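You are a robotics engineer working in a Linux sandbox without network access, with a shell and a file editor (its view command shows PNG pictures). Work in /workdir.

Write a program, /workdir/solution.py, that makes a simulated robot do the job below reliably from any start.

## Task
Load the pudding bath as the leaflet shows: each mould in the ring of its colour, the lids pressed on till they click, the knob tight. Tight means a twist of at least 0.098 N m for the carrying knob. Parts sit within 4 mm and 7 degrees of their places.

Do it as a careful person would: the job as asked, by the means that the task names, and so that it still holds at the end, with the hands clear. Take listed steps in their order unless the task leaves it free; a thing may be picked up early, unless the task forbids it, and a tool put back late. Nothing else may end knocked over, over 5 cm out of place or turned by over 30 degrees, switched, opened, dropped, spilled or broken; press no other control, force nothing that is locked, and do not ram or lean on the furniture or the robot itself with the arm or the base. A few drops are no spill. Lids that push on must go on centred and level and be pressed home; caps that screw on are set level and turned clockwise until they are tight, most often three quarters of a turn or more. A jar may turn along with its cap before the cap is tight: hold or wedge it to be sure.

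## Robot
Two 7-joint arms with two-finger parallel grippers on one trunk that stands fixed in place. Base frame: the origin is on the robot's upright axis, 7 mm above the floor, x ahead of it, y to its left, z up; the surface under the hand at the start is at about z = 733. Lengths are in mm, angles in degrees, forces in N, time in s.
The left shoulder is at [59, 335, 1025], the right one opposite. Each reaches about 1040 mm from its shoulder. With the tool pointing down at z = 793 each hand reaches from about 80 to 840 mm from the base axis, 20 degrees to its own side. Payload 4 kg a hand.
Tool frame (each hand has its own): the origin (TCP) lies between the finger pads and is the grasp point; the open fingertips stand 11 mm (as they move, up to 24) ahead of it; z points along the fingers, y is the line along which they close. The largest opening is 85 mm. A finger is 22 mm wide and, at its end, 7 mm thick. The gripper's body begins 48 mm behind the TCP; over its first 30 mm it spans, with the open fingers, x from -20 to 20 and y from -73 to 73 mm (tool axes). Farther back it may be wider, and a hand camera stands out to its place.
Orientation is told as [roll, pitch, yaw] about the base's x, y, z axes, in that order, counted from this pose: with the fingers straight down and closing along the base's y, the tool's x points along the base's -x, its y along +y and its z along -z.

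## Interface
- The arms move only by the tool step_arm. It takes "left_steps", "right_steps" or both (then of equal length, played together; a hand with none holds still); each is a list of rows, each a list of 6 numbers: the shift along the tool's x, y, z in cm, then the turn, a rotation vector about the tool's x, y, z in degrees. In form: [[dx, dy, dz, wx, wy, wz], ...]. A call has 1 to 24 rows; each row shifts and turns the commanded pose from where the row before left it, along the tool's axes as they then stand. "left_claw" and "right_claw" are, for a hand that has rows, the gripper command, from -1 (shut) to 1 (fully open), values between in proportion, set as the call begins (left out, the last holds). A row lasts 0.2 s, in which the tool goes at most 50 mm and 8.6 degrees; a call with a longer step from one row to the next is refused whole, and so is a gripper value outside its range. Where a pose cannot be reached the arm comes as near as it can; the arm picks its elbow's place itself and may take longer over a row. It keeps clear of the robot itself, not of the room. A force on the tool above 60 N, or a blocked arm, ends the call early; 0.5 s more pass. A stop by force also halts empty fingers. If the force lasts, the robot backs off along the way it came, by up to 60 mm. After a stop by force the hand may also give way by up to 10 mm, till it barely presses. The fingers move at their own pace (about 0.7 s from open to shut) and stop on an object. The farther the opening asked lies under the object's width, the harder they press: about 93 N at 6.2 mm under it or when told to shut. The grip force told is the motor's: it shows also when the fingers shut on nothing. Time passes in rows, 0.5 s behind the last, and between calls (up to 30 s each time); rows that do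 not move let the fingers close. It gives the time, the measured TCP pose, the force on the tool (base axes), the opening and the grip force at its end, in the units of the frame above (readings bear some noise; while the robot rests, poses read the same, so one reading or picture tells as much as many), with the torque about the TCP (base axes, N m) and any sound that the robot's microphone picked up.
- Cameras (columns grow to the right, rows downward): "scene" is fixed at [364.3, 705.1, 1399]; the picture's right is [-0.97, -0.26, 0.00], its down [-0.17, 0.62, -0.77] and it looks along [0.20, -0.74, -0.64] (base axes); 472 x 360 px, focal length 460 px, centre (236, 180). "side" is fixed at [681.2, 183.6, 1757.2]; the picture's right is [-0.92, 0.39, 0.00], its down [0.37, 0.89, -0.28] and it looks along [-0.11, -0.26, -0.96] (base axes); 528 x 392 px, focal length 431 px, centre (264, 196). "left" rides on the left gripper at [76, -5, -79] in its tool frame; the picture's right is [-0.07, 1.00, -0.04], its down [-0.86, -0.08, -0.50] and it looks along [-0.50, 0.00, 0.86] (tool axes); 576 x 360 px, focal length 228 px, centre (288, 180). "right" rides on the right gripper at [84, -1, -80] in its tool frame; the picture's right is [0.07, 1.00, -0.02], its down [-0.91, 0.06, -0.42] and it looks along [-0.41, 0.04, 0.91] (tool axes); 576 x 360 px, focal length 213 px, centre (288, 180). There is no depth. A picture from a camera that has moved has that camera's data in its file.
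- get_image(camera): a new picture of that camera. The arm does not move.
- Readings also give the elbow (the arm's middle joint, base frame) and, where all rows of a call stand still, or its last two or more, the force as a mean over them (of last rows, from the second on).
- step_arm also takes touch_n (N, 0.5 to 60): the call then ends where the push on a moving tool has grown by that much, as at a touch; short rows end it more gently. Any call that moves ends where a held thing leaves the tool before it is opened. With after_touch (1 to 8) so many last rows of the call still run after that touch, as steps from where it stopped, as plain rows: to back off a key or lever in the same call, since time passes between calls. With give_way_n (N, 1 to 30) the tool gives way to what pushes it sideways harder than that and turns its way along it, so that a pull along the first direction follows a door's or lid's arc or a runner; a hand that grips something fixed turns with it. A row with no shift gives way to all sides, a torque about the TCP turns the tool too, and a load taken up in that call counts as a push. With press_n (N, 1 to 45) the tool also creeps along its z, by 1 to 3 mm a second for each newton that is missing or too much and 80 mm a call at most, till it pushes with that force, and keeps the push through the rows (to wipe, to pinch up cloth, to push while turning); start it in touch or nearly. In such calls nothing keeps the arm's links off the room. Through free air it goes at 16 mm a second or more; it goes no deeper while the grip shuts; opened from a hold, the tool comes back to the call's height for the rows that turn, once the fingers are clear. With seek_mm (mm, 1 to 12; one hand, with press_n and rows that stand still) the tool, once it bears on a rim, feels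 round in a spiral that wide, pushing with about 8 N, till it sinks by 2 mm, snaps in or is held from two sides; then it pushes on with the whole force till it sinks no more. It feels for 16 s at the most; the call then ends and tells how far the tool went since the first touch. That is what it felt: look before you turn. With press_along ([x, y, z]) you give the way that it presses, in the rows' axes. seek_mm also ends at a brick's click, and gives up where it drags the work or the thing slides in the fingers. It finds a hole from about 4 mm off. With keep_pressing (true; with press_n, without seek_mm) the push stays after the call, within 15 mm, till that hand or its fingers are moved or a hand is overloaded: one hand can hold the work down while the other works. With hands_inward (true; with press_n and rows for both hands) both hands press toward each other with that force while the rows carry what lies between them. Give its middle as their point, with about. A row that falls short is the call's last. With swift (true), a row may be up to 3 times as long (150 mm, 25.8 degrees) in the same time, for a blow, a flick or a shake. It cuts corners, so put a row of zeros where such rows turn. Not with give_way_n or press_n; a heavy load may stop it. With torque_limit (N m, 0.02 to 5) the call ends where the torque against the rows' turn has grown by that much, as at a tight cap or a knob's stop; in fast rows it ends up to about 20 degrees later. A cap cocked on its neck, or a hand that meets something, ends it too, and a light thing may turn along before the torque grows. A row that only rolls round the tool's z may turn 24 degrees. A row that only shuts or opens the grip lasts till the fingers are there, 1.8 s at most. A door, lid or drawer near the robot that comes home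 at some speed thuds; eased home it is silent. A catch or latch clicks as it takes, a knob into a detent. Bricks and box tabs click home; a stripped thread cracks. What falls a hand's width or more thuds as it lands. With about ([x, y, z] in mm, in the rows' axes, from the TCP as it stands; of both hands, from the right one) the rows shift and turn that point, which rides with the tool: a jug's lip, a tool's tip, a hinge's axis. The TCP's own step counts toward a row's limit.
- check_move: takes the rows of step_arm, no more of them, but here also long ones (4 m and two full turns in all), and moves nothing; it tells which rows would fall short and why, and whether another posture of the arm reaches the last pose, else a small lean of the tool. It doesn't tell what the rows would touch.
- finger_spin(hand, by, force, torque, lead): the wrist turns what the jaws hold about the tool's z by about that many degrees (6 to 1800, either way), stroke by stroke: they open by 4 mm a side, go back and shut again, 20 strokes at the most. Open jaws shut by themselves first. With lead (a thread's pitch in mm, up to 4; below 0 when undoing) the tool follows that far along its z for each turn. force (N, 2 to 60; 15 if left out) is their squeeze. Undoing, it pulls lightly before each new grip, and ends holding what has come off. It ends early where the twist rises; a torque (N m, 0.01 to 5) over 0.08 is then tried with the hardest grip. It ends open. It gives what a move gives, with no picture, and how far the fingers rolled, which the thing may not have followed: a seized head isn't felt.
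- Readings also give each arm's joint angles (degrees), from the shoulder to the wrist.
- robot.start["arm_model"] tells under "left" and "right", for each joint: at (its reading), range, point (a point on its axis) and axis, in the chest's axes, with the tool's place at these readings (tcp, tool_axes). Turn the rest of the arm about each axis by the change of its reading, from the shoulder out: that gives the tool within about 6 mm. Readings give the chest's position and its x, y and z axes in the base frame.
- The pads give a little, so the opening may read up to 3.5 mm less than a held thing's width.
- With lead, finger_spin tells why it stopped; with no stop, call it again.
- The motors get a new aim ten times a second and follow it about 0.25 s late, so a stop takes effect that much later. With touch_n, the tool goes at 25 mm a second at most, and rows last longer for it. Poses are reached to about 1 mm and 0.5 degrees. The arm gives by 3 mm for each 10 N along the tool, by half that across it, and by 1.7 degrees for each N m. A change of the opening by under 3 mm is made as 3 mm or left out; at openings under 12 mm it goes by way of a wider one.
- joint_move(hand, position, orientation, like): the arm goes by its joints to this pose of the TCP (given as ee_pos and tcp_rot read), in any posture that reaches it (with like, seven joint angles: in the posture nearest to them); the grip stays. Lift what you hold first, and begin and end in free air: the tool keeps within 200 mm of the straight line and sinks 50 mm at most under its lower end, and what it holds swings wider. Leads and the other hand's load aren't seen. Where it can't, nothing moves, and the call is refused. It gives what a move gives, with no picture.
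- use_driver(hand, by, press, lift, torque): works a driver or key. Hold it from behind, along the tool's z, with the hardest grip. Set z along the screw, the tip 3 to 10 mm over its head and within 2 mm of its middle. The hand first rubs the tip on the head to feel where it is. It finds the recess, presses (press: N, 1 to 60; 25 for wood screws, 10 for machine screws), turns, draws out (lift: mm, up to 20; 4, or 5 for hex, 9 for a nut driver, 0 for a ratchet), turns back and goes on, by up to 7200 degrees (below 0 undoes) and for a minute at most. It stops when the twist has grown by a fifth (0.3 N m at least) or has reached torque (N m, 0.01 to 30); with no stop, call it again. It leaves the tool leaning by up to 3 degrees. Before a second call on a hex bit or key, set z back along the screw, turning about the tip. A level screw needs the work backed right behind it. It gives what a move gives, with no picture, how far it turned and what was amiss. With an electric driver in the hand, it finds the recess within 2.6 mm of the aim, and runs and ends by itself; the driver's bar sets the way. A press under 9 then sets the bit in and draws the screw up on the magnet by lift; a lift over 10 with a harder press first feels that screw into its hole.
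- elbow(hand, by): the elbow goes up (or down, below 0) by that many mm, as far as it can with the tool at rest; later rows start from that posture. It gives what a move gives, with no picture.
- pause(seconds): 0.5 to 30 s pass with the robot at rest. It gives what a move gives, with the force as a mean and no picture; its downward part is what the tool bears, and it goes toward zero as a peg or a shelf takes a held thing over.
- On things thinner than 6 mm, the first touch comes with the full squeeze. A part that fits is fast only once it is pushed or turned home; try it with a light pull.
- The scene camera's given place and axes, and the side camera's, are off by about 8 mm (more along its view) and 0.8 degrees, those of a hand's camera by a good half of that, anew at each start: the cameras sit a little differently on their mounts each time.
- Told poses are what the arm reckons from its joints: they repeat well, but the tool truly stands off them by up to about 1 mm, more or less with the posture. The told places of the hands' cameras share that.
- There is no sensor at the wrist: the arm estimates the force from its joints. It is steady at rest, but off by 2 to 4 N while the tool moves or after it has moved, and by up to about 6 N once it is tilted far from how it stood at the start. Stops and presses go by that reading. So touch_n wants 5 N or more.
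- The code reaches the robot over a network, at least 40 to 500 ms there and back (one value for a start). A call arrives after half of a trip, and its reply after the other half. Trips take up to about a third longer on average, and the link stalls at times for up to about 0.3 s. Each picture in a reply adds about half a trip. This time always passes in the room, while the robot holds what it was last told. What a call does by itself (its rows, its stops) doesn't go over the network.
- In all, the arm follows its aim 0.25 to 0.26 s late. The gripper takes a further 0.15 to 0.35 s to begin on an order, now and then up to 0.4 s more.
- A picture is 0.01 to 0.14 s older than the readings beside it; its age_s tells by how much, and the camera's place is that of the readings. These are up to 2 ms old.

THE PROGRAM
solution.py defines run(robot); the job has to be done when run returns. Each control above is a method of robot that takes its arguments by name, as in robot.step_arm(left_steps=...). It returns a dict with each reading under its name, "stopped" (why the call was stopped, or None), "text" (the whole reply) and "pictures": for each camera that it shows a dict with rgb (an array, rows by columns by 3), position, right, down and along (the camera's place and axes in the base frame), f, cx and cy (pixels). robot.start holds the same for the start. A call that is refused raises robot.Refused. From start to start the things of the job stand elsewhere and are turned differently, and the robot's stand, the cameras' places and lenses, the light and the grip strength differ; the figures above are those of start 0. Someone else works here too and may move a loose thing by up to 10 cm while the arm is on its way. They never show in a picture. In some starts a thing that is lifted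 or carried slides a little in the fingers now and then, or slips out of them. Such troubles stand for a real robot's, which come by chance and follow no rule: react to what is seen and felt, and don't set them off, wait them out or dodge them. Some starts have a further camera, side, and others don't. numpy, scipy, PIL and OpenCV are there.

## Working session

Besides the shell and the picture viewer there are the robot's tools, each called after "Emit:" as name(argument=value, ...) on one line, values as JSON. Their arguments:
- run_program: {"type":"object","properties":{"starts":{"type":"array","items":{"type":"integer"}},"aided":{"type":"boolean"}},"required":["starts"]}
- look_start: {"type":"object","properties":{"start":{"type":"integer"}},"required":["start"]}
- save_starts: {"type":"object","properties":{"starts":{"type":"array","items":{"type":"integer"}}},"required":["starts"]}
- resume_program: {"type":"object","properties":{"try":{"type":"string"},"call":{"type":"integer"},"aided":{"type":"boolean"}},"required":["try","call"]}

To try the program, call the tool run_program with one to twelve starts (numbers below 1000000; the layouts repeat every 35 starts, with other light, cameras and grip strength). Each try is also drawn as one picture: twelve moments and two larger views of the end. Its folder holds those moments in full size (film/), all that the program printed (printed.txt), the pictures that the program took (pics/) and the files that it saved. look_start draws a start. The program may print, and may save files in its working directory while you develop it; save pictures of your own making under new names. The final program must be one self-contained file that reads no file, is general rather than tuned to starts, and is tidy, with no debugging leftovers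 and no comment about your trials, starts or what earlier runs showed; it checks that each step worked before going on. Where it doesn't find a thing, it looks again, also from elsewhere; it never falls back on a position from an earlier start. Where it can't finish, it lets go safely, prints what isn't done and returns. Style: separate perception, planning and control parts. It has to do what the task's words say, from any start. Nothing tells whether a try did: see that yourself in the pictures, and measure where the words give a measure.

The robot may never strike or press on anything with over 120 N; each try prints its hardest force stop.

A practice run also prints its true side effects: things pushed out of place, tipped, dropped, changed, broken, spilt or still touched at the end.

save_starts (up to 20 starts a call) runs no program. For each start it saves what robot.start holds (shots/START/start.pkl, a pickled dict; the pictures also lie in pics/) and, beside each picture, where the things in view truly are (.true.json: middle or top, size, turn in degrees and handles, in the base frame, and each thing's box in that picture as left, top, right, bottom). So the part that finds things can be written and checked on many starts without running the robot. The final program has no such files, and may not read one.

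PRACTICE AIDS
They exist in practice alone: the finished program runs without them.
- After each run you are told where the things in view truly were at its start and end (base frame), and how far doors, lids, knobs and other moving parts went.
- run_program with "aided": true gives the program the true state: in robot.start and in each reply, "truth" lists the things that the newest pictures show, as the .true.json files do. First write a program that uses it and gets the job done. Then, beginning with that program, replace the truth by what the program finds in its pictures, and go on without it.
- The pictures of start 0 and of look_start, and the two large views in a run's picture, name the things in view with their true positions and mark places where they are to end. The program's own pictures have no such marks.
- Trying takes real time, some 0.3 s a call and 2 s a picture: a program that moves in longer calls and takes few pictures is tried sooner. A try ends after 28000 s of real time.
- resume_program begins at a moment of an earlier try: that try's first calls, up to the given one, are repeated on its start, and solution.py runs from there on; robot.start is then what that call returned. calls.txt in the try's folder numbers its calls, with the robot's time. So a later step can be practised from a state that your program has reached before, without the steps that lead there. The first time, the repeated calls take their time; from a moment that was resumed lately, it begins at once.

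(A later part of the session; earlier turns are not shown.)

```bash
sed -n 760,1180p /workdir/solution.py
```

```text
def find_bumps(part, views, table, grid, things):
    """Points on the table where the views agree on edges that no known thing accounts for; a lid may show no more."""
    radius, z = max(part.discs()[1]), table + 14.0
    lights = np.stack([view.from_above(grid, z) @ GREY for view in views])
    edges = np.stack([cv2.morphologyEx(np.nan_to_num(light), cv2.MORPH_GRADIENT, np.ones((3, 3))) > 0.1 for light in lights])
    shown = np.isfinite(lights)
    share = (edges & shown).sum(axis=0) / np.maximum(shown.sum(axis=0), 2)
    size = int(2 * radius / grid.cell) | 1
    free = clearance(grid.points.reshape(-1, 1, 3) + table * UP, things).reshape(share.shape) > 0.7 * radius
    return [point + z * UP for _, point in grid.peaks(cv2.blur(share ** 2, (size, size)) * free, 0.4, 10)]


def has_own_colours(mould, views):
    """Whether the mould's colour shows just inside its outline, and pudding where its top faces a camera."""
    walls = np.concatenate([view.colours(0.93 * mould.at(points) + 0.07 * mould.middle)
                            for view in views for points, _, _ in outline(mould, view)])
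    tops = [hue(rgb) for view in views if (view.origin - mould.middle) @ mould.axes[:, 2] > 120
            for rgb in colours_about(view, mould, (6.0,))]
    low, high = WALL_HUES[mould.colour]
    painted = np.nanmedian(np.abs(wrap(hue(walls) - (low + high) / 2))) < (high - low) / 2
    return painted and (not tops or abs(np.median(tops) - HUE["pudding"]) < 16)


def fit_fallen(part, views, table, things):
    """The part as it best fits the views, any way up, and how well it does. It cannot float or lie under the table."""
    near = [thing for thing in things if min(beside for beside, _ in columns(part.middle, thing)) < 45]

    def fitted(start, reaches):
        seen, agreement = fit(start, views, ANY_WAY, near, reaches, outline)
        unlikely = seen.bottom < table - 4 or (seen.bottom > table + 4 and not near)
        return agreement - 0.15 * unlikely - 0.03 * seen.lean / 180, seen

    starts = [part.tipped(lean, way) for lean, count in ((0, 1), (40, 6), (90, 10), (140, 6), (180, 1))
              for way in np.arange(count) * 360.0 / count]
    _, best = max((fitted(start, (10.0, 6.0, 3.0)) for start in starts), key=lambda trial: trial[0])
    reverse, body = best.tipped(180 - best.lean, bearing(-best.axes[:, 2])), np.mean(CONES[part.kind][0][:2]) * UP
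    starts = best, reverse.moved(best.at(body) - reverse.at(body))
    return max((fitted(start, (4.0, 2.5, 1.5)) for start in starts), key=lambda trial: trial[0])


def find_fallen(part, views, table, things, grid, least):
    """The ways that the part may lie which agree with the views by `least` or more, the likeliest first."""
    points = [thing.middle for view in views for _, thing in find_round(view, part.kind, table, part.scale, grid)
              if thing.name == part.name] + find_blobs(part, views, table, grid, things)
    if part.kind == "lid":
        points += find_bumps(part, views, table, grid, things)
    found = []
    for number, point in enumerate(points):
        nearest = sorted((view for view in views if view.shows(point)), key=lambda view: apart(view.origin, point))[:4]
        if len(nearest) > 1 and all(np.linalg.norm(point - tried) > 12 for tried in points[:number]):
            agreement, seen = fit_fallen(part.moved(point - part.middle), nearest, table, things)
            alone = all(np.linalg.norm(seen.middle - thing.middle) > 16 for thing in things if thing.kind in FACE)
            if agreement > least and alone and (part.kind != "mould" or has_own_colours(seen, nearest)):
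                found.append((agreement - apart(seen.foot, part.foot) / 1000, seen))
    return [seen for _, seen in sorted(found, key=lambda trial: -trial[0])]


def fit_rack(guess, views, table):
    """The rack about where it is guessed, standing or leaning on the pan; None if the views do not agree on it."""
    nearest = sorted((view for view in views if view.shows(guess.foot)), key=lambda view: apart(view.origin, guess.foot))[:4]
    for roll, height in ((0, 0), (0, PAN_TOP), (25, 28), (-25, 28), (50, 32), (-50, 32)) if len(nearest) > 1 else ():
        start = replace(guess, foot=np.append(guess.foot[:2], table + height), axes=turned(guess.yaw * UP) @ turned([roll, 0, 0]))
        rack, agreement = fit(align(start, nearest[0], reach=60.0), nearest, ANY_WAY, reaches=(12.0, 8.0, 5.0, 2.5, 1.5))
        if agreement > 0.75:
            return replace(rack, axes=turned(rack.yaw * UP)) if rack.lean < 4 else rack
    return None


class Clutter:
    """The part of the bench that no view shows as bare table and that no part of the kit accounts for."""

    def __init__(self, views, table, things):
        self.grid = Grid(cell=4.0)
        bare = np.zeros(self.grid.points.shape[:2], bool)
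        for view in views:
            rgb = cv2.blur(np.nan_to_num(view.from_above(Grid(), table)), (2, 2))[1::2, 1::2]
            light = (rgb @ GREY).astype(np.float32)
            even = cv2.morphologyEx(light, cv2.MORPH_GRADIENT, np.ones((3, 3))) < 0.13
            count, labels = cv2.connectedComponents((even & (light > 0.5) & (chroma(rgb) < 0.13)).astype(np.uint8), connectivity=4)
            for label in range(1, count):
                patch = labels == label
                if patch.sum() > 1500 and 0.7 < np.median(light[patch]) < 1.2:
                    bare |= patch
        for thing in things:
            for distance, _ in columns(self.grid.points, thing):
                bare |= distance < 14
        taken = cv2.morphologyEx((~bare).astype(np.uint8), cv2.MORPH_OPEN, np.ones((9, 9)))
        self.distance = self.grid.cell * (cv2.distanceTransform(1 - taken, cv2.DIST_L2, 5)
                                          - cv2.distanceTransform(taken, cv2.DIST_L2, 5))

    def distance_of(self, points):
        """How far beside the clutter the points lie; below zero over it."""
        return self.grid.read(self.distance, points)


class Scene:
    """Where the things are, as last seen."""

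    def __init__(self):
        self.table = USUAL_TABLE
        self.pan = self.rack = self.clutter = None
        self.parts, self.missing = [], []
        self.setbacks = {hand: [] for hand in SIDE}  # the poses that a hand did not get to, or got no hold in

    @property
    def scale(self):
        return self.rack.scale

    @property
    def rack_on_rim(self):
        return self.pan is not None and self.rack.on is None and self.rack.foot[2] > self.table + 3.5

    def things(self, *but):
        return [thing for thing in (self.pan, self.rack, *self.parts) if thing is not None and thing not in but]

    def loose(self, name=None):
        """The parts that stand on the table; with a name, only those."""
        return [part for part in self.parts if part.on is None and name in (None, part.name)]

    def borne(self, base, name):
        """The part of that name that sits on the base, or None."""
        return next((part for part in self.parts if base and part.on is base and part.name == name), None)

    def move(self, thing, to):
        """Notes that the thing, with all that it bears, stands as `to` does."""
        turn = to.axes @ thing.axes.T
        for part in self.things():
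            if part.on is thing:
                self.move(part, replace(part, foot=to.foot + turn @ (part.foot - thing.foot), axes=turn @ part.axes))
        thing.foot, thing.axes, thing.on = to.foot, to.axes, to.on

    def level(self, table):
        """Takes on the table's height as another camera sees it."""
        for thing in self.things():
            thing.foot = thing.foot + (table - self.table) * UP
        self.table = table

    def lose(self, part):
        """Notes that it is no longer known where the part is."""
        part.on = None
        if part in self.parts:
            part.astray = True
            self.parts.remove(part)
            self.missing.append(part)

    def regain(self, part, seen):
        """Notes that a missing part lies as seen."""
        part.astray = seen.lean > 8 or abs(seen.foot[2] - self.table) > 4
        self.move(part, seen if part.astray else replace(seen, foot=np.append(seen.middle[:2], self.table), axes=np.eye(3)))
        self.missing.remove(part)
        self.parts.append(part)

    def take_stock(self, standing):
        """Adds the parts seen standing that were not known yet, and misses those that are no longer where they stood."""
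        unseen = self.loose()
        for seen in standing:
            known = [part for part in self.parts + self.missing if part.name == seen.name]
            same = [part for part in known if part in unseen and not part.astray and apart(part.foot, seen.foot) < 15]
            if same:
                unseen.remove(same[0])
                same[0].foot = seen.foot
            elif len(known) < (len(RING_AT) if seen.kind == "lid" else 1) and clearance(seen.foot[None], self.things()) > 5:
                self.parts.append(seen)
        for part in unseen:
            self.lose(part)

    def claim(self, standing):
        """Takes a part that is seen standing free for the missing one of its name."""
        for seen in standing:
            part = next((part for part in self.missing if part.name == seen.name), None)
            if part and self.clutter.distance_of(seen.foot) > 0 and clearance(seen.foot[None], self.things()) > 5:
                self.regain(part, seen)

    def refresh(self, view, about):
        """Brings the loose parts about a point up to date. Returns how far each of those seen has moved."""
        grid, shifts = Grid.about(about, 150.0), {}
        seen = [thing for kind in FACE for _, thing in find_round(view, kind, self.table, self.scale, grid)]
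        pairs = [(apart(part.foot, thing.foot), part, thing) for thing in seen for part in self.loose(thing.name)]
        for distance, part, thing in sorted(pairs, key=lambda pair: pair[0]):
            if distance < 130 and part not in shifts and thing in seen:
                seen.remove(thing)
                shifts[part], part.foot = distance, thing.foot
        return shifts


# ======================================================================================
# Planning
# ======================================================================================

UPPER_ARM, FOREARM, WRIST_BEHIND, ARM_REACH = 422.0, 314.5, 309.5, 722.0
HEADINGS = np.arange(-130.0, 131.0, 10.0)  # what the wrist allows, counted from straight away from the shoulder
TILTS = (0.0, 5.0, 10.0, 15.0, 20.0, 24.0, 28.0)
FAR_TILTS = (32.0, 36.0, 40.0, 45.0, 50.0)  # for parts that are out of reach otherwise
STEEP_TILTS = np.arange(-35.0, 56.0, 10.0)
CAMERA = np.array([80.0, 0.0, -80.0])  # in the tool frame
BODY_BOXES = [((-42, 42), (-42, 42), (-130, -66)), ((42, 102), (-22, 22), (-125, -62)), ((-62, -42), (-22, 22), (-130, -78)),
              ((-45, 45), (-45, 45), (-190, -160))]
CLUTTER_HEIGHT = 100.0
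PASSING = 12.0  # the room left beside and over things in passing
NARROW = 14.0  # the opening of an idle hand


class Hold(NamedTuple):
    """How a kind of part is held, in nominal measures over its foot."""
    width: float
    height: float  # where the tool's axis crosses the part's
    lowest: float  # how far down the fingers reach
    squeeze: float  # how far under the width the jaws are driven
    margin: float  # how much wider the jaws are as they come down
    entry: float  # how deep it goes into or over its base


HOLDS = {
    "rack": Hold(2 * POST_RADIUS, 60.0, 43.0, 20.0, 22.0, PAN_TOP - PAN_FLOOR),
    "mould": Hold(2 * MOULD_RADIUS - 0.5, MOULD_TOP - 2, MOULD_TOP - 16, 3.0, 16.0, PLATE_TOP - MOULD_SEAT),
    "lid": Hold(2 * STEM_RADIUS, 19.5, LID_DECK + 2.5, 20.0, 18.0, MOULD_TOP - LID_SEAT),
    "knob": Hold(2 * KNOB_RADIUS + 1, 19.0, KNOB_COLLAR, 6.0, 16.0, STUD_TOP - POST_TOP - THREAD_LENGTH),
}
# Parts that lie on their side or upside down are taken across their bodies: (width, height).
SIDE_HOLDS = {"mould": (49.5, 32.0), "lid": (2 * LID_RADIUS, LID_DECK / 2), "knob": (2 * KNOB_RADIUS + 1, 17.0)}


class Transfer(NamedTuple):
    hand: str
    tilt: float
    pick_heading: float
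    place_heading: float
    cost: float


class Righting(NamedTuple):
    hand: str
    width: float
    pick: Pose
    place: Pose
    cost: float


def width_of(thing):
    return HOLDS[thing.kind].width * thing.scale


def pose_on(point, lowest, gap, heading, tilt):
    """The pose whose axis runs through the point and whose fingers reach down to the height `lowest`."""
    pose, lean = Pose(point, heading, tilt), np.radians(tilt)
    beyond = (point[2] - lowest - 11.0 * abs(np.sin(lean))) / np.cos(lean)
    return pose.shifted(pose.axes[:, 2] * (beyond - fingertip(gap)))


def grasp_pose(thing, heading, tilt):
    hold = HOLDS[thing.kind]
    return pose_on(thing.at(hold.height * UP), thing.at(hold.lowest * UP)[2], width_of(thing), heading, tilt)


def poke_pose(point, heading, tilt):
    """The pose in which the shut fingers touch the point: with their flat ends or, tilted, with their lower edge."""
    pose = Pose(point, heading, tilt)
    return pose.shifted(-pose.axes @ [-10.5 if tilt else 0.0, 0.0, fingertip(0.0)])


def setting_pose(pose, load, goal, heading):
    """The pose that brings the load, as it lies in the hand at `pose`, upright to its goal."""
    upright = load.axes[:, 2] @ pose.axes
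    if load.kind == "rack":
        heading += wrap(pose.heading + goal.yaw - load.yaw - heading)
    setting = Pose(goal.foot, heading, float(np.degrees(np.arctan2(upright[0], -upright[2]))))
    return setting.shifted(setting.axes @ ((pose.tcp - load.foot) @ pose.axes))


def wrist_of(hand, pose):
    """Where the wrist is, counted from the shoulder."""
    return pose.tcp - WRIST_BEHIND * pose.axes[:, 2] - shoulder(hand)


def reaches(hand, *poses):
    return all(np.linalg.norm(wrist_of(hand, pose)) < ARM_REACH for pose in poses)


def bends_well(hand, pose):
    """Whether, with the elbow up, the wrist is bent downward, within its range and clear of trunk and shoulders."""
    wrist = wrist_of(hand, pose)
    span, out = np.linalg.norm(wrist), toward(bearing(wrist))
    if span > ARM_REACH or wrist[0] < 120 or any(apart(shoulder(hand) + wrist, shoulder(side)) < 270 for side in SIDE):
        return False
    slope = np.arcsin(wrist[2] / span) - np.arccos((span ** 2 + FOREARM ** 2 - UPPER_ARM ** 2) / (2 * span * FOREARM))
    forearm, under = np.cos(slope) * out + np.sin(slope) * UP, np.sin(slope) * out - np.cos(slope) * UP
    return pose.axes[:, 2] @ under > 0.15 and pose.axes[:, 2] @ forearm > -0.3


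def drawn_in(hand, pose):
    """The pose, brought toward the shoulder until the arm reaches it."""
    while not reaches(hand, pose):
        pose = pose.shifted(-4.0 * toward(outward(hand, pose.tcp)))
    return pose


def hand_points(gap):
    """Points on the hand and its camera, in the tool frame."""
    def spread(low, high):
        return np.linspace(low, high, int(abs(high - low) / 9) + 2)

    return np.concatenate([np.stack(np.meshgrid(spread(*x), spread(*y), z), axis=-1).reshape(-1, 3)
                           for x, y, z in finger_boxes(gap) + BODY_BOXES])


def underside(thing):
    """Points that cover a thing as seen from below."""
    if thing.kind == "rack":
        length, width, _ = BOXES["rack"][0]
        return thing.at([(x, y, 0) for x in np.linspace(-length, length, 25) for y in np.linspace(-width, width, 5)])
    return thing.at(np.concatenate([circle(max(r0, r1), z, 16) for z0, z1, r0, r1 in CONES[thing.kind] for z in (z0, z1)]))


def pose_costs(scene, hand, poses, gap, things, lift):
    """What speaks against each pose: things and clutter close by, a wound wrist, a setback. Infinite if it cannot be taken."""
    costs = np.full(len(poses), np.inf)
    able = [i for i, pose in enumerate(poses) if reaches(hand, pose, pose.shifted(lift * UP))]
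    if able:
        shape = hand_points(gap)
        points = np.stack([poses[i].tcp + shape @ poses[i].axes.T for i in able])
        room = clearance(points, [thing for thing in things if apart(thing.foot, poses[0].tcp) < 300])
        over_clutter = np.maximum(10 - scene.clutter.distance_of(points).min(axis=1), 0)
        wound = np.array([abs(poses[i].heading - outward(hand, poses[i].tcp)) for i in able])
        costs[able] = np.where((room > 1.5) & (wound < 140),
                               (np.maximum(13 - room, 0) / 4) ** 2 + over_clutter / 15 + wound / 200, np.inf)
    for failed in scene.setbacks[hand]:
        costs += [3.0 * (apart(pose.tcp, failed.tcp) < 20) * (1 + (apart(pose[1:], failed[1:]) < 35)) for pose in poses]
    return costs


def plan_transfer(scene, thing, goal):
    """The best way for one hand to take the thing and set it down as `goal` stands; None if there is none.

    A round part may be set down at any heading. How a rack is taken fixes how it is set down.
    """
    plans, others = [], scene.things(thing, thing.on, goal.on if thing.kind != "mould" else None)
    turn, keeps_turn = wrap(goal.yaw - thing.yaw), thing.kind == "rack"
    for hand, tilt in itertools.product(SIDE, TILTS + FAR_TILTS if thing.lean < 4 else STEEP_TILTS[2:]):
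        picks = outward(hand, thing.foot) + HEADINGS
        picks += (bearing(thing.axes[:, 2]) - picks + 5) % 10 - 5
        pick_costs = pose_costs(scene, hand, [grasp_pose(thing, heading, tilt) for heading in picks],
                                width_of(thing) + HOLDS[thing.kind].margin, others, scene.table + 105 - thing.foot[2])
        tilts = tilt - np.array([thing.slant(heading) for heading in picks])
        steep = np.maximum(tilts - TILTS[-1], 0)
        pick_costs += (toward(picks + 90) @ thing.axes[:, 2] / 0.03) ** 2
        pick_costs += np.where(np.abs(tilts - 24) < 36, np.abs(tilts) / 7 + steep, np.inf)
        if not np.isfinite(pick_costs).any():
            continue
        for places in (picks + turn, picks + turn - 360 * np.sign(turn)) if keeps_turn else (outward(hand, goal.foot) + HEADINGS,):
            poses = [grasp_pose(goal, *angles) for angles in zip(places, tilts)]
            place_costs = pose_costs(scene, hand, poses, width_of(thing) + 10, others, 60.0)
            place_costs += np.minimum(steep, 2) * [not bends_well(hand, pose) for pose in poses]
            costs = pick_costs[:, None] + place_costs + np.abs(picks[:, None] - places) / 300
            if keeps_turn:
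                costs[~np.eye(len(picks), dtype=bool)] = np.inf
            i, j = np.unravel_index(costs.argmin(), costs.shape)
            stretch = (apart(shoulder(hand), thing.foot) + apart(shoulder(hand), goal.foot)) / 400
            plans.append(Transfer(hand, tilt, picks[i], places[j], costs[i, j] + stretch))
    return min((plan for plan in plans if np.isfinite(plan.cost)), key=lambda plan: plan.cost, default=None)


def first_transfer(scene, thing, goals):
    """The plan for the first of the goals to which the thing can be brought, and that goal."""
    for goal in goals:
        plan = plan_transfer(scene, thing, goal)
        if plan:
            return plan, goal
    raise Trouble(f"no hand can move the {thing.name}")


def plan_reach(scene, thing, pose_for, gap):
    """The best hand and pose, out of pose_for(heading, tilt), for working on a thing where it stands."""
    options = []
    for hand, tilt in itertools.product(SIDE, TILTS):
        poses = [pose_for(heading, tilt) for heading in outward(hand, thing.foot) + HEADINGS]
        costs = pose_costs(scene, hand, poses, gap, scene.things(thing, thing.on), 20.0)
        options.append((costs.min() + tilt / 4 + apart(shoulder(hand), thing.foot) / 400, hand, poses[costs.argmin()]))
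    cost, hand, pose = min(options, key=lambda option: option[0])
    if not np.isfinite(cost):
        raise Trouble(f"no hand can get at the {thing.name}")
    return hand, pose


def plan_strokes(knob):
    """The hand and tilt that turn the knob best, and the headings between which a stroke runs."""
    hand = min(SIDE, key=lambda hand: apart(shoulder(hand), knob.foot))
    middle = outward(hand, knob.foot)

    def half_stroke(tilt):
        return max(itertools.takewhile(lambda swing: reaches(hand, grasp_pose(knob, middle + swing, tilt)),
                                       HEADINGS[HEADINGS >= 0]), default=0.0)

    tilt = max(TILTS, key=lambda tilt: half_stroke(tilt) - 2 * tilt)
    if half_stroke(tilt) < 20:
        raise Trouble("no hand can turn the knob")
    return hand, tilt, middle + half_stroke(tilt), middle - half_stroke(tilt)


def free_spots(scene, part):
    """The part as it would stand on free places that both hands reach, the nearest first."""
    spots = Grid(((400, -300), (640, 300)), 10.0).points.reshape(-1, 3) + scene.table * UP
    room = np.minimum(clearance(spots[:, None], scene.things(part)), scene.clutter.distance_of(spots))
    chosen = []
    for spot in spots[np.argsort(-room)][:np.sum(room > 55)]:
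        if all(apart(spot, shoulder(hand)) < 680 for hand in SIDE) and all(apart(spot, other) > 70 for other in chosen):
            chosen.append(spot)
    return [replace(part, foot=spot, axes=np.eye(3), on=None) for spot in sorted(chosen, key=lambda spot: apart(spot, part.foot))]


def rightings(scene, part, by_body):
    """The ways to take a part that is astray, across its body or by its usual hold, and to set it on a free spot."""
    hold, others, plans = HOLDS[part.kind], scene.things(part), []
    width, height = np.array(SIDE_HOLDS[part.kind] if by_body else hold[:2]) * part.scale
    askew = 31.0 if part.kind == "lid" else 56.0

    def across(point, heading, tilt):
        pose, lean = Pose(point, heading, tilt), np.radians(tilt)
        lowest = point[2] - 9.0 * np.cos(lean) - 11.0 * abs(np.sin(lean))
        return pose.shifted(pose.axes[:, 2] * (9.0 - fingertip(width)) + max(scene.table + 3 - lowest, 0) * UP)
```

```bash
sed -n 1180,1580p /workdir/solution.py
```

```text
    def pick_pose(heading, tilt):
        if by_body:
            return across(part.foot + height * part.axes[:, 2], heading, tilt)
        upright, pose = grasp_pose(replace(part, axes=np.eye(3)), heading, tilt - part.slant(heading)), Pose(part.foot, heading, tilt)
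        return pose.shifted(pose.axes @ ((upright.tcp - part.foot) @ upright.axes))

    def rated(hand, poses, gap):
        poses = [pose for pose in poses if bends_well(hand, pose)]
        return poses, pose_costs(scene, hand, poses, gap, others, 60.0) + [(pose.tilt / 40 - 0.25) ** 2 for pose in poses]

    for hand in SIDE:
        headings = [heading for heading in outward(hand, part.foot) + HEADINGS[2:-2]
                    if abs(part.axes[:, 2] @ toward(heading + 90)) < (0.09 if part.lean > 30 else 0.2)]
        picks, pick_costs = rated(hand, [pick_pose(heading, tilt) for heading in headings for tilt in STEEP_TILTS
                                         if by_body or abs(tilt - part.slant(heading)) < askew], width + 16)
        for spot in free_spots(scene, part)[:5] if picks else ():
            places, place_costs = rated(hand, [across(spot.foot + 25 * UP, heading, tilt) for tilt in STEEP_TILTS
                                               for heading in outward(hand, spot.foot) + HEADINGS[4:-4:3]], width + 10)
            for (pick, pick_cost), (place, place_cost) in itertools.product(zip(picks, pick_costs), zip(places, place_costs)):
                lean = abs(wrap(part.slant(pick.heading) + place.tilt - pick.tilt))
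                cost = pick_cost + place_cost + lean / 4 + abs(place.heading - pick.heading) / 300
                plans.append(Righting(hand, width, pick, place, cost + apart(spot.foot, part.foot) / 400))
    return [plan for plan in plans if np.isfinite(plan.cost)]


def plan_righting(scene, part):
    """The best way to set a part that is astray as near upright as the wrist allows."""
    plans = (part.lean <= 60 and rightings(scene, part, by_body=False)) or rightings(scene, part, by_body=True)
    if not plans:
        raise Trouble(f"no hand can get at the fallen {part.name}")
    return min(plans, key=lambda plan: plan.cost)


def passing_height(scene, way, points, load=None):
    """The lowest TCP height at which points that ride with the tool pass over everything along the way."""
    poses = [a.blend(b, share).at_height(0.0) for a, b in zip(way, way[1:])
             for share in np.linspace(0, 1, int(max(apart(a.tcp, b.tcp) / 12, apart(a[1:], b[1:]) / 6)) + 2)]
    swept = np.concatenate([pose.tcp + points @ pose.axes.T for pose in poses])
    ground = np.full(len(swept), scene.table + 1.3 * CLUTTER_HEIGHT)
    if scene.clutter:
        ground = scene.table + CLUTTER_HEIGHT * (scene.clutter.distance_of(swept) < PASSING)
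    for thing in scene.things(load):
        for beside, top in columns(swept, thing):
            ground = np.where(beside < PASSING, np.maximum(ground, top), ground)
    return float((ground - swept[:, 2]).max() + PASSING)


def route(scene, hand, start, goal, gap, load=None):
    """Poses that lead from start to goal over whatever lies between. A rack is turned only over its goal."""
    points, way = hand_points(gap), [start, goal]
    if load:
        points = np.concatenate([points, (underside(load) - start.tcp) @ start.axes])
        if load.kind == "rack" and abs(goal.heading - start.heading) > 40:
            way.insert(1, goal._replace(heading=start.heading))
    height = passing_height(scene, way, points, load)
    if not load:
        height = max(height, scene.table + 110)
    way = [pose.at_height(max(height, pose.tcp[2])) for pose in way]
    return [drawn_in(hand, a.blend(b, share)) for a, b in zip(way, way[1:]) for share in np.linspace(0, 1, 9)] + [goal]


def viewpoint(hand, target, heading, tilt, height, beyond):
    """The pose that holds the camera `height` over the target and `beyond` past it, or the nearest in reach."""
    pose = Pose(target + height * UP + beyond * toward(heading), heading, tilt)
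    return drawn_in(hand, pose.shifted(-pose.axes @ CAMERA))


def close_viewpoint(scene, hand, target, heading, tilt, gap, hanging=0.0):
    """A low viewpoint nearly straight over the target, with room for a load that hangs so far under the fingers."""
    pose = viewpoint(hand, target, heading, tilt, 175.0, 30.0 - tilt - 3.5 * max(tilt - TILTS[-1], 0))
    under = circle(LID_RADIUS + 5, fingertip(gap) + hanging, 16)
    height = passing_height(scene, [pose, pose], np.concatenate([hand_points(gap), under]))
    return drawn_in(hand, pose.at_height(max(pose.tcp[2], height)))


def survey_viewpoints(hand, table, round_number):
    """High viewpoints over this hand's half of the bench; they differ from round to round."""
    shift = 20.0 * toward(120.0 * round_number + 90) * bool(round_number)
    stations = [(480, 160, 10), (420, 40, 20), (540, 160, 20), (600, 100, 28),
                (660, 160, 28), (720, 160, 28), (720, 280, 28), (480, 220, 0)]
    return [viewpoint(hand, [x, y * SIDE[hand] - 30.0, table] + shift, 0.0, tilt, 350.0, 0.0) for x, y, tilt in stations]


def inspection_viewpoints(hand, point):
    """Viewpoints that show a point from four sides."""
    middle, far = outward(hand, point), apart(shoulder(hand), point) > 560
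    stations = [(-120, 22, 200, -10), (0, 28, 210, -85), (120, 22, 200, -10), (0, 0, 215, 80)] if far else [
        (-120, 0, 200, 30), (0, 0, 220, 15), (120, 0, 200, 30), (0, 0, 200, 100)]
    return [viewpoint(hand, point + aside * toward(middle + 90), middle, *rest) for aside, *rest in stations]


def calibration_viewpoints(hand, rack, heading):
    """Viewpoints from all round the rack, beginning at the end that is nearer to the present heading."""
    middle = outward(hand, rack.foot)
    stations = [(0, -130, 0, 215, 70), (0, -65, 14, 230, 30), (-150, 0, 28, 300, -40), (0, 0, 28, 200, 0),
                (150, 0, 28, 300, -40), (0, 65, 14, 230, 30), (0, 130, 0, 215, 70)]
    poses = [viewpoint(hand, rack.at(PLATE_TOP * UP) + aside * toward(middle + 90), middle + swing, *rest)
             for aside, swing, *rest in stations]
    return poses if heading < middle else poses[::-1]


def overview(hand, thing):
    """The viewpoint that shows the whole of the pan or the rack from above."""
    return viewpoint(hand, thing.at(PAN_TOP * UP), thing.yaw % 180 - 90, 26.0, 240.0, 0.0)


def rest_poses(hand, table, clear_of=None):
    """Where an idle hand may wait, well away from that pose of the other hand."""
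    poses = [Pose(np.array([400.0, aside * SIDE[hand], table + 250.0]), 0.0, 0.0) for aside in (400.0, 520.0)]
    return poses[1:] if clear_of and apart(clear_of.tcp, poses[0].tcp) < 220 else poses


# ======================================================================================
# Control
# ======================================================================================

STILL = [0.0] * 6
ROW_SHIFT, ROW_TURN, CALL_ROWS = 42.0, 8.0, 20
EASY_POSTURE = [0.0, 20.0, 0.0, 110.0, 0.0, 50.0, 0.0]
TOUCH = 6.0


class Link:
    """The robot's calls; keeps the newest readings and all the sounds heard."""

    def __init__(self, robot):
        self.robot, self.readings, self.sounds = robot, dict(robot.start), []

    def call(self, name, **arguments):
        try:
            reply = getattr(self.robot, name)(**arguments)
        except self.robot.Refused as refusal:
            raise Trouble(f"the robot refused a call ({refusal})") from refusal
        self.readings.update(reply)
        self.sounds += [line for line in reply["text"].splitlines() if line.startswith("heard")]
        return reply

    def clicks(self):
        return sum("snap" in sound or "click" in sound for sound in self.sounds)


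class Arm:
    """One arm with its gripper."""

    def __init__(self, link, hand):
        self.link, self.hand = link, hand
        self._heading = outward(hand, self.tcp) - SIDE[hand] * self._reading("joint angles")[6]

    def _reading(self, name):
        return np.array(self.link.readings[f"{self.hand}_{name}"], float)

    @property
    def tcp(self):
        return self._reading("ee_pos")

    @property
    def axes(self):
        return Rotation.from_euler("xyz", self._reading("tcp_rot"), degrees=True).as_matrix() @ np.diag([-1.0, 1.0, -1.0])

    @property
    def pose(self):
        """The present pose, with the heading counted on through all the turns that the wrist has made."""
        camera_side = self.axes[:, 0]
        heading = self._heading + wrap(bearing(camera_side) - self._heading)
        return Pose(self.tcp, heading, float(np.degrees(np.arcsin(camera_side[2]))))

    @property
    def contortion(self):
        """How far the shoulder or the wrist has swung toward its other side, where it has little room left."""
        return float(np.abs(self._reading("joint angles")[[0, 4]]).max())

    @property
    def gap(self):
        return float(np.clip(self._reading("finger_gap"), 0.0, 85.0))

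    @property
    def force(self):
        return self._reading("ft_force")

    @property
    def twist(self):
        """The torque on the tool about the upright axis; it grows against a clockwise turn."""
        return float(self._reading("moment")[2])

    def grips(self, width):
        """Whether the fingers press on something about that wide."""
        return self._reading("grasp_force") > 3.0 and -4.5 < self.gap - width < 3.0

    def picture(self):
        return self.link.call("get_image", camera=self.hand)["pictures"][self.hand]

    def _send(self, rows, gap=None, **options):
        """Plays the rows. Returns whether they were cut short. A torque limit holds over all the calls that they take."""
        if gap is not None:
            options[f"{self.hand}_claw"] = float(np.clip(gap / 42.5 - 1, -1, 1))
        most_twist = self.twist + options.get("torque_limit", np.inf)
        for part in np.array_split(np.array(rows, float), -(-len(rows) // CALL_ROWS)):
            stopped = self.link.call("step_arm", **{f"{self.hand}_steps": part.tolist()}, **options)["stopped"]
            self._heading = self.pose.heading
            if stopped or self.twist > most_twist:
                return True
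        return False

    def untwist(self):
        """Takes an easy posture with the tool where it is."""
        self.link.call("joint_move", hand=self.hand, position=self.tcp.tolist(),
                       orientation=self._reading("tcp_rot").tolist(), like=EASY_POSTURE)

    def follow(self, poses, gap=None, pace=1.0, **options):
        """Goes through the poses, easing in and out. Returns whether it was stopped on the way."""
        way = [self.pose, *poses]
        spans = [max(np.linalg.norm(b.tcp - a.tcp) / ROW_SHIFT, np.hypot(b.heading - a.heading, b.tilt - a.tilt) / ROW_TURN)
                 for a, b in zip(way, way[1:])]
        marks = np.cumsum([0.0, *spans]) / pace + 1e-6 * np.arange(len(way))
        speeds = [1.0] if marks[-1] < 0.3 else [0.5, *[1.0] * int(marks[-1]), 0.5]
        tcp, axes, rows = self.tcp, self.axes, []
        for place in np.interp(np.cumsum(speeds) / sum(speeds) * marks[-1], marks, np.arange(len(way))):
            leg = min(int(place), len(way) - 2)
            pose = way[leg].blend(way[leg + 1], place - leg)
            turn = Rotation.from_matrix(axes.T @ pose.axes).as_rotvec(degrees=True)
            turn *= min(1.0, 8.5 / (np.linalg.norm(turn) + 1e-9))
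            rows.append([*(pose.tcp - tcp) @ axes / 10, *turn])
            tcp, axes = pose.tcp, axes @ turned(turn)
        return self._send(rows + [STILL], gap, **options)

    def shift(self, shift, turn=0.0):
        """One short step from the commanded pose, along the base's axes and about the upright one."""
        return self._send([[*np.asarray(shift) @ self.axes / 10, *turn * UP @ self.axes], STILL, STILL])

    def set_gap(self, gap):
        self._send([STILL, STILL], gap)

    def descend(self, tcp, stages):
        """Feels its way down, taking out its error at each of these heights over tcp. Returns whether it met something.

        A touch counts once it is felt twice running, as the joints' friction can feign one.
        """
        return any(all(self.follow([self.pose._replace(tcp=tcp + height * UP)], pace=0.08, touch_n=TOUCH) for _ in range(2))
                   for height in stages)

    def feel_for_hole(self):
        """Touches down on places round the present one until the tool sinks deeper; else it comes back."""
        first = self.tcp
        for shift in (*circle(2.2, 0.0, 6), 0.0):
            self.descend(first + shift, (1.5, -8))
            if self.tcp[2] < first[2] - 2:
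                return

    def press(self, most, lowest, done):
        """Pushes straight down, harder step by step, then lets up.

        It ends one step after done(), at the force `most`, or where the tool has sunk to the height `lowest`.
        """
        rest, gone = self.force, np.zeros(3)
        for _ in range(24):
            home, sideways = done(), (self.force - rest) * [1, 1, 0]
            step = np.clip(0.2 * sideways, -1.0, 1.0) - 3.0 * UP
            gone += step
            if self.shift(step):
                return
            if home or (self.force - rest)[2] > most or self.tcp[2] < lowest:
                break
        for _ in range(2):
            self.shift(-gone / 2)


class Hand(Arm):
    """An arm with its camera and its load, moving about the scene."""

    def __init__(self, link, hand, scene):
        super().__init__(link, hand)
        self.scene, self.eye, self.other = scene, Eye(), None
        self.load = self._width = self._lie = self._source = None

    def _send(self, rows, gap=None, **options):
        stopped = super()._send(rows, gap, **options)
        if self.load:
            load, (foot, axes) = self.load, self._lie
            load.foot, load.axes = self.tcp + self.axes @ foot, self.axes @ axes
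            if not self.grips(self._width):
                self.load = None
                self.scene.lose(load)
                raise Trouble(f"the {load.name} slipped out of the fingers")
        return stopped

    def _note_lie(self, seen):
        self._lie = (seen.foot - self.tcp) @ self.axes, self.axes.T @ seen.axes
        self.scene.move(self.load, replace(seen, on=self))

    def _travel(self, pose, gap):
        way = route(self.scene, self.hand, self.pose, pose, self.gap if gap is None else gap, self.load)
        if self.follow(way, gap, pace=0.6 if self.load else 1.0) or np.linalg.norm(self.tcp - pose.tcp) > 12:
            self.scene.setbacks[self.hand].append(pose)
            raise Trouble(f"the {self.hand} hand was stopped on its way")

    def park(self, clear_of=None):
        rests = rest_poses(self.hand, self.scene.table, clear_of)
        if all(apart(self.tcp, rest.tcp) > 20 for rest in rests):
            self._travel(rests[0], NARROW)
        if self.contortion > 70:
            self.untwist()

    def go(self, pose, gap=None):
        self.other.park(clear_of=pose)
        if self.contortion > 110 and not self.load:
            self.park()
        self._travel(pose, gap)

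    def look(self, pose=None):
        """A view from that pose, or from where the hand is."""
        if pose:
            self.go(pose, None if self.load else NARROW)
        picture = self.picture()
        return View(self.eye, picture, self.tcp, self.axes, self.gap)

    def look_down_on(self, point, heading, tilt):
        hanging = HOLDS[self.load.kind].lowest * self.load.scale if self.load else 0.0
        return self.look(close_viewpoint(self.scene, self.hand, point, heading, tilt, self.gap, hanging))

    def hover(self, part, heading, tilt):
        """Opens the fingers over the part, clear of anything that may have been put next to it."""
        pose, gap = grasp_pose(part, heading, tilt), width_of(part) + HOLDS[part.kind].margin
        self.go(pose.at_height(max(part.top, self.scene.table + MOULD_TOP * part.scale) + 14 + fingertip(gap)), gap)

    def poke(self, pose, stages):
        """Brings the shut fingers down toward the pose by these stages. Returns how far over it they stop."""
        self.go(pose.shifted((stages[0] + 6) * UP), 0.0)
        self.descend(pose.tcp, stages)
        return self.tcp[2] - pose.tcp[2]

    def close_on(self, part, pose, width):
        """Comes down round the part from over it and shuts the fingers on it."""
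        if self.descend(pose.tcp, (self.tcp[2] - pose.tcp[2] - 8, 6, 0)):
            self.shift(2.5 * UP)
            if self.tcp[2] > pose.tcp[2] + 5:
                self.scene.setbacks[self.hand].append(pose)
                raise Trouble(f"the fingers met something over the {part.name}")
        self.set_gap(width - HOLDS[part.kind].squeeze)
        if not self.grips(width):
            self.set_gap(width + 10)
            self.scene.setbacks[self.hand].append(pose)
            raise Trouble(f"the fingers did not get hold of the {part.name}")

    def take(self, part, pose, width):
        self.close_on(part, pose, width)
        self.load, self._width, self._source = part, width, self.pose
        across = self.axes[:, 1]
        squared = part.moved(0.0, np.degrees(part.axes[:, 2] @ across) * np.cross(across, part.axes[:, 2]))
        self._note_lie(squared.moved(across * ((self.tcp - part.foot) @ across)))

    def watch_load(self):
        """Looks whether the load has slid in the fingers, and notes how it lies now."""
        load = self.load
        seen = measure_held(load, self.look(), self.axes) or load
        if load.kind in ("lid", "knob") and apart(seen.foot, load.foot) > 7:
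            raise Trouble(f"the {load.name} has turned in the fingers")
        if load.kind == "rack" or apart(seen.foot, load.foot) > 4 or seen.lean > 2.5:
            self._note_lie(seen)
        elif abs(seen.foot[2] - load.foot[2]) > 2.5:
            self._note_lie(load.moved((seen.foot - load.foot) * UP))

    def set_down(self, goal, heading):
        """Lowers the load to its goal until it bears. Returns how far over the goal it stopped."""
        over = (HOLDS[goal.kind].entry * goal.scale if goal.on else 0.0) + 6.0
        self.go(setting_pose(self.pose, self.load, goal, heading).shifted((over + 13) * UP))
        self.watch_load()
        self.follow([setting_pose(self.pose, self.load, goal, heading).shifted((over + 8) * UP)])
        if not self.descend(self.tcp + goal.foot - self.load.foot, (over + 3, over - 2, -16)):
            raise Trouble(f"the {goal.name} found nothing to rest on")
        if goal.on and goal.kind == "knob" and self.load.foot[2] > goal.foot[2] + 1.8:
            self.feel_for_hole()
        return self.load.foot[2] - goal.foot[2]

    def let_go(self, part):
        """Opens the fingers and lifts them clear of the part."""
        self.load = None
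        self.set_gap(self.gap + 10)
        self.follow([self.pose.at_height(part.top + 14 + fingertip(0.0))], pace=0.4)

    def leave(self, place):
        """Lets go of the load, which stands at that place."""
        part = self.load
        self.scene.move(part, place)
        self.let_go(part)

    def lay_down(self, pose):
        """Lowers the load toward that pose until it bears, and leaves it to settle as it will."""
        part = self.load
        self.go(pose.shifted(30 * UP))
        self.descend(pose.tcp, (15, -25))
        self.let_go(part)
        self.scene.lose(part)

    def free(self):
        """Puts back what the hand carries, or lets go of what it has hold of, and lifts the fingers clear."""
        if self.load:
            self.lay_down(self._source)
        elif self.grips(self.gap):
            self.set_gap(self.gap + NARROW)
        heights = np.arange(self.tcp[2] + 20, self.scene.table + 200, 20)
```

```bash
sed -n 1580,1964p /workdir/solution.py
```

```text
        heights = np.arange(self.tcp[2] + 20, self.scene.table + 200, 20)
        if len(heights):
            self.follow([drawn_in(self.hand, self.pose.at_height(z)) for z in heights], pace=0.4)

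    def swing(self, knob, heading, sink=0.0, **options):
        """Goes round the knob's axis to that heading, sinking by so much. Returns whether it was stopped."""
        start = self.pose
        shares = np.linspace(0, 1, int(abs(heading - start.heading) / 15) + 2)[1:]
        return self.follow([grasp_pose(knob, start.heading + share * (heading - start.heading), start.tilt)
                            .shifted(-share * sink * UP) for share in shares], **options)

    def wind_back(self, knob, heading):
        self.set_gap(width_of(knob) + 10)
        self.swing(knob, heading)

    def wring(self, twist, most):
        """Grips hard, turns clockwise by single degrees (`most` at the most) until it feels that twist, and lets go.

        Returns how far the torque fell on letting go. That is free of the drift which it has while the arm moves.
        """
        rest = self.twist
        self.set_gap(0.0)
        for _ in range(most):
            self.shift(np.zeros(3), -1.0)
            if self.twist > rest + twist:
                break
        held = self.twist
        self.set_gap(self.gap + 10)
        return held - self.twist


# ======================================================================================
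# Job
# ======================================================================================

TRIES = 8
TIGHT = 0.19  # N m; the twist that has to be felt: well over what is asked, since the arm only estimates it
TURNING_TWIST = 0.23  # N m; the twist at which a turn is ended, too little to turn the pan
HARDEST_PRESS = 48.0
SQUARE = 2.0  # how far a ring may be off its place in the pan


class Job:
    """The leaflet's steps. Each one raises Trouble unless it has seen, felt or heard that it worked."""

    def __init__(self, robot):
        self.link, self.scene = Link(robot), Scene()
        self.hands = {name: Hand(self.link, name, self.scene) for name in SIDE}
        self.hands["left"].other, self.hands["right"].other = self.hands["right"], self.hands["left"]
        self.surveys = 0
        self.finished = set()  # the lids that have clicked, the knob once tight, the rack once square

    # ---- Looking

    def ready(self, name):
        """That hand, with its camera calibrated and the scene's heights as it sees them."""
        hand, scene = self.hands[name], self.scene
        if not hand.eye.calibrated:
            views = [hand.look(pose) for pose in calibration_viewpoints(name, scene.rack, hand.pose.heading)]
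            rack = calibrate(hand.eye, scene.rack, views, scene.things(), sized=hand.other.eye.calibrated)
            scene.level(hand.eye.table)
            scene.move(scene.rack, rack)
            scene.rack.scale = rack.scale
        scene.level(hand.eye.table)
        return hand

    def nearer_hand(self, thing):
        return self.ready(min(SIDE, key=lambda name: apart(shoulder(name), thing.foot)))

    def measure(self, thing, view):
        """Notes where the view shows the thing. Returns how far that is from where it was expected."""
        things = self.scene.things()
        seen = measure(thing, view, things)
        if seen is None:
            if not any(other.on is thing for other in things):
                self.scene.lose(thing)
            raise Trouble(f"the {thing.name} is not where it should be")
        off = apart(seen.foot, thing.foot)
        self.scene.move(thing, seen)
        return off

    def look_at_bath(self):
        """Measures the pan, and the rack if that is in it."""
        pan, rack = self.scene.pan, self.scene.rack
        hand = self.nearer_hand(rack)
        view = hand.look(overview(hand.hand, pan))
        self.measure(pan, view)
        if rack.on is pan:
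            self.measure(rack, view)

    def find_bath(self, views):
        """Finds the empty rack and the pan. A rack that has been in the hand may lie askew, and hide the pan."""
        scene, rack = self.scene, find_rack(views, self.scene.table)
        true_views = [view for view in views if view.eye.calibrated]
        if true_views:
            guesses = [replace(guess, scale=scene.scale) for guess in (rack, scene.rack) if guess]
            rack = next(filter(None, (fit_rack(guess, true_views, scene.table) for guess in guesses)), None)
        if rack is None:
            raise Trouble("the rack is not to be seen")
        scene.rack = rack
        if not true_views:
            self.nearer_hand(rack)
        if not scene.rack_on_rim:
            scene.pan = find_pan(views, scene.table, scene.scale) or scene.pan
        if scene.pan is None:
            raise Trouble("the pan is not to be seen")

    def inspect(self, part, point):
        """Looks for a missing part about that point, from several sides. Returns whether it is there."""
        scene = self.scene
        for _ in range(2):
            hand = self.ready(min(SIDE, key=lambda name: abs(apart(shoulder(name), point) - 580)))
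            views = [hand.look(pose) for pose in inspection_viewpoints(hand.hand, np.append(point[:2], scene.table + 30))]
            found = find_fallen(part.moved(point - part.middle), views, scene.table, scene.things(), Grid.about(point, 130.0), 0.62)
            if not found:
                break
            if apart(found[0].middle, point) < 45:
                scene.regain(part, found[0])
                return True
            point = found[0].middle
        return False

    def survey(self):
        """Looks over the whole bench with both hands and finds what is on it."""
        scene = self.scene
        views = [hand.look(pose) for name, hand in self.hands.items()
                 for pose in survey_viewpoints(name, scene.table, self.surveys)]
        self.surveys += 1
        if not (scene.rack and scene.rack.on):
            self.find_bath(views)
        if not scene.rack_on_rim:
            self.look_at_bath()
        standing = find_loose(views, scene.table, scene.scale)
        scene.take_stock(standing)
        for part in list(scene.missing):
            guesses = find_fallen(part, views, scene.table, scene.things(), Grid(cell=3.0), 0.5)
            points = [guess.middle for guess in guesses if scene.clutter.distance_of(guess.middle) > 0]
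            any(self.inspect(part, point) for point in [*points[:3], part.middle])
        scene.claim(standing)
        if not scene.missing:
            scene.clutter = Clutter(views, scene.table, scene.things())

    # ---- Handling

    def approach(self, part, goals):
        """Brings the best hand over the part, following the part if it has been moved.

        Returns the plan for the first of the goals that can be reached, and that goal.
        """
        scene = self.scene
        for _ in range(TRIES):
            plan, goal = first_transfer(scene, part, goals)
            hand = self.ready(plan.hand)
            hand.hover(part, plan.pick_heading, plan.tilt)
            view, expected = hand.look(), part.foot
            if part.on or part is scene.rack:
                shifts = {part: self.measure(part, view)}
            else:
                shifts = scene.refresh(view, expected)
            if part not in shifts:
                shifts = scene.refresh(hand.look(viewpoint(plan.hand, expected, plan.pick_heading, 20.0, 280.0, 0.0)), expected)
                if part not in shifts:
                    scene.lose(part)
                    break
                if shifts[part] < 8:
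                    hand.hover(part, plan.pick_heading, plan.tilt)
            if shifts[part] < 8 and max(shifts.values()) < 20:
                return plan, goal
        raise Trouble(f"the {part.name} is not where it was")

    def pick(self, part, goals):
        """Takes the part for the first of the goals that can be reached. Returns the hand, its plan and that goal."""
        plan, goal = self.approach(part, goals)
        hand = self.hands[plan.hand]
        hand.take(part, grasp_pose(part, plan.pick_heading, plan.tilt), width_of(part))
        return hand, plan, goal

    def fetch(self, name, base):
        """Takes such a part with a hand that can set it on the base, by way of the table's middle if need be."""
        scene = self.scene
        if not scene.loose(name):
            raise Trouble(f"no {name} is to be seen")
        part = min(scene.loose(name), key=lambda part: apart(part.foot, base.foot))
        for _ in range(2):
            hand, plan, goal = self.pick(part, [seated(part, base), *free_spots(scene, part)])
            if goal.on:
                return hand, plan
            hand.set_down(goal, plan.place_heading)
            hand.leave(goal)
        raise Trouble(f"no hand can bring the {part.name} to its place")

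    def bring(self, name, base, slack):
        """Fetches such a part and sets it on the base, where it may stop `slack` short of its seat."""
        scene = self.scene
        hand, plan = self.fetch(name, base)
        part = hand.load

        def look_at_seat():
            seat = np.append(seated(part, base).foot[:2], scene.rack.at(MOULD_TOP * UP)[2])
            return hand.look_down_on(seat, plan.place_heading, plan.tilt)

        for _ in range(3):
            self.measure(base, look_at_seat())
            if hand.set_down(seated(part, base), plan.place_heading) < slack:
                break
        else:
            raise Trouble(f"the {part.name} does not go onto the {base.name}")
        hand.leave(seated(part, base))
        if not any(sits(part, look(), scene.things()) for look in (hand.look, look_at_seat)):
            scene.lose(part)
            raise Trouble(f"the {part.name} does not sit on the {base.name}")
        return part

    def lower_rack(self, hand, plan, goal):
        """Sets the rack in the hand into the pan. Where it does not go in, the pan is sought anew."""
        pan = goal.on
        for _ in range(3):
            if hand.set_down(goal, plan.place_heading) < 8:
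                hand.leave(goal)
                return
            view = hand.look(overview(hand.hand, pan))
            view.blank_out(hand.load)
            self.measure(pan, view)
            goal = seated(goal, pan)
        raise Trouble("the rack does not go into the pan")

    def stand_up(self, part):
        """Brings a part that is astray to stand on the table; one that lies upside down takes more than one turn."""
        for _ in range(3):
            plan = plan_righting(self.scene, part)
            hand = self.ready(plan.hand)
            hand.go(plan.pick.shifted(55 * UP), plan.width + 16)
            hand.take(part, plan.pick, plan.width)
            hand.lay_down(plan.place)
            if not self.inspect(part, part.middle):
                break
            if not part.astray:
                return
        raise Trouble(f"the {part.name} did not come to stand")

    def nudge(self, lid, shift):
        """Takes a closed mould by its lid and draws it, with its end of the rack, along that shift."""
        place = lid.moved(shift)
        name, pose = plan_reach(self.scene, lid, lambda *angles: grasp_pose(lid, *angles), width_of(lid) + HOLDS["lid"].margin)
        hand = self.ready(name)
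        hand.hover(lid, pose.heading, pose.tilt)
        hand.take(lid, pose, width_of(lid))
        for _ in range(2):
            hand.follow([hand.pose.shifted((place.foot - lid.foot) * [1, 1, 0])])
        hand.leave(place.moved(-shift))

    # ---- Steps

    def seat_rack(self):
        """Sets the rack into the pan, with the red ring on the left if a hand can turn it so."""
        scene, rack, pan = self.scene, self.scene.rack, self.scene.pan
        for _ in range(2):
            goals = [replace(seated(rack, pan), axes=turned((pan.yaw % 180 - turn) * UP)) for turn in (180, 0)]
            if rack.on and (rack.yaw < 0 or not plan_transfer(scene, rack, goals[0])):
                break
            self.lower_rack(*self.pick(rack, goals))
        for name in SIDE:
            self.ready(name)
        self.look_at_bath()

    def seat_mould(self, colour):
        self.bring(f"{colour} mould", self.scene.rack, 5.0)

    def close_mould(self, mould):
        """Lays a lid on the mould, where it centres itself, and presses it till it clicks."""
        scene, clicks = self.scene, self.link.clicks()

        def clicked():
            return self.link.clicks() > clicks

        lid = scene.borne(mould, "lid") or self.bring("lid", mould, 9.0)
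        name, pose = plan_reach(scene, lid, lambda *angles: poke_pose(lid.at(LID_TOP * UP), *angles), 0.0)
        hand = self.ready(name)
        for _ in range(2):
            hand.poke(pose, (8, 4.5))
            hand.press(HARDEST_PRESS, pose.tcp[2] - 8, clicked)
            hand.follow([pose.shifted(20 * UP)], pace=0.4)
            if clicked():
                self.finished.add(lid)
                return
        scene.lose(lid)
        raise Trouble(f"the lid of the {mould.name} did not click")

    def set_knob(self):
        """The slack is wide, since a knob that the thread has caught would lift the rack if it were tried again."""
        self.bring("knob", self.scene.rack, 9.0)

    def tighten_knob(self):
        """Runs the knob down stroke by stroke in a light grip, until it is felt to be tight three times in a firm one."""
        scene = self.scene
        knob = scene.borne(scene.rack, "knob")
        name, tilt, first, last = plan_strokes(knob)
        hand, width = self.ready(name), width_of(knob)
        seat, middle, sink = scene.rack.at(POST_TOP * UP)[2], (first + last) / 2, THREAD_PITCH / 360
        hand.hover(knob, middle, tilt)
        self.measure(knob, hand.look())
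        hand.close_on(knob, grasp_pose(knob, middle, tilt), width)
        knob.foot = np.append(scene.pan.foot[:2], knob.foot[2])
        tight, thread_left = False, knob.foot[2] - seat
        while not tight and thread_left > -THREAD_LENGTH:
            hand.wind_back(knob, first)
            hand.set_gap(width - 3)
            pace, limit = (0.7, 2 * TURNING_TWIST) if thread_left > 2.5 * THREAD_PITCH else (0.15, TURNING_TWIST)
            stopped = hand.swing(knob, last, sink * (first - last), pace=pace, torque_limit=limit)
            thread_left -= sink * max(first - hand.pose.heading, 20.0)
            knob.foot[2] = seat + max(thread_left, 0.0)
            if stopped or thread_left < 0:
                hand.wind_back(knob, middle + 15)
                tight = all(hand.wring(TURNING_TWIST, 12) > TIGHT for _ in range(3))
        hand.let_go(knob)
        pose = poke_pose(scene.rack.at((POST_TOP + KNOB_TOP) * UP), middle, tilt)
        proud = hand.poke(pose, (THREAD_LENGTH + 4, -4))
        hand.follow([pose.shifted(20 * UP)], pace=0.4)
        if not tight or proud > THREAD_LENGTH / 2:
            raise Trouble("the knob has not come down tight")
        self.finished.add(knob)

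    def square_rack(self):
        """Checks the loaded bath, and draws the rack back to the pan's middle where the knob has turned it."""
        scene, rack, pan = self.scene, self.scene.rack, self.scene.pan
        for _ in range(6):
            self.look_at_bath()
            ideal = seated(rack, pan)
            shifts = {colour: (ideal.at([x, 0, 0]) - rack.at([x, 0, 0])) * [1, 1, 0] for colour, x in RING_AT.items()}
            colour = max(shifts, key=lambda colour: np.linalg.norm(shifts[colour]))
            if np.linalg.norm(shifts[colour]) < SQUARE:
                self.finished.add(rack)
                return
            self.nudge(scene.borne(scene.borne(rack, f"{colour} mould"), "lid"), shifts[colour])
        raise Trouble("the rack is not square in the pan")

    # ---- The whole

    def steps_left(self):
        """The steps that are not done, in the leaflet's order, each as (words, action)."""
        scene, rack = self.scene, self.scene.rack
        moulds, knob = {colour: scene.borne(rack, f"{colour} mould") for colour in RING_AT}, scene.borne(rack, "knob")
        steps = [("rack into the pan", self.seat_rack, rack and rack.on),
                 *((f"{colour} mould into its ring", partial(self.seat_mould, colour), mould) for colour, mould in moulds.items()),
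                 *((f"lid onto the {colour} mould", partial(self.close_mould, mould), scene.borne(mould, "lid") in self.finished)
                   for colour, mould in moulds.items()),
                 ("knob onto the post", self.set_knob, knob),
                 ("knob tight", self.tighten_knob, knob in self.finished),
                 ("rack square in the pan", self.square_rack, rack in self.finished)]
        return [(words, action) for words, action, done in steps if not done]

    def get_bearings(self):
        """Frees the hands, looks round anew and stands up what has fallen."""
        for action, hand in itertools.product((Hand.free, Hand.park), self.hands.values()):
            action(hand)
        self.survey()
        for part in sorted(self.scene.loose(), key=lambda part: -part.top):
            if part.astray:
                self.stand_up(part)

    def withdraw(self):
        for action, hand in itertools.product((Hand.free, Hand.park), self.hands.values()):
            try:
                action(hand)
            except Trouble as trouble:
                print(f"Mishap: {trouble}.")

    def run(self):
        mishaps, in_doubt = Counter(), True
        while (steps := self.steps_left()) and mishaps[steps[0][0]] < TRIES:
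            words, action = steps[0]
            try:
                (self.get_bearings if in_doubt else action)()
                in_doubt = False
            except Trouble as trouble:
                print(f"Mishap: {trouble}.")
                mishaps[words] += 1
                in_doubt = True
        self.withdraw()
        steps = self.steps_left()
        print("Not done: " + "; ".join(words for words, _ in steps) + "." if steps else "The pudding bath is loaded.")


def run(robot):
    Job(robot).run()
```

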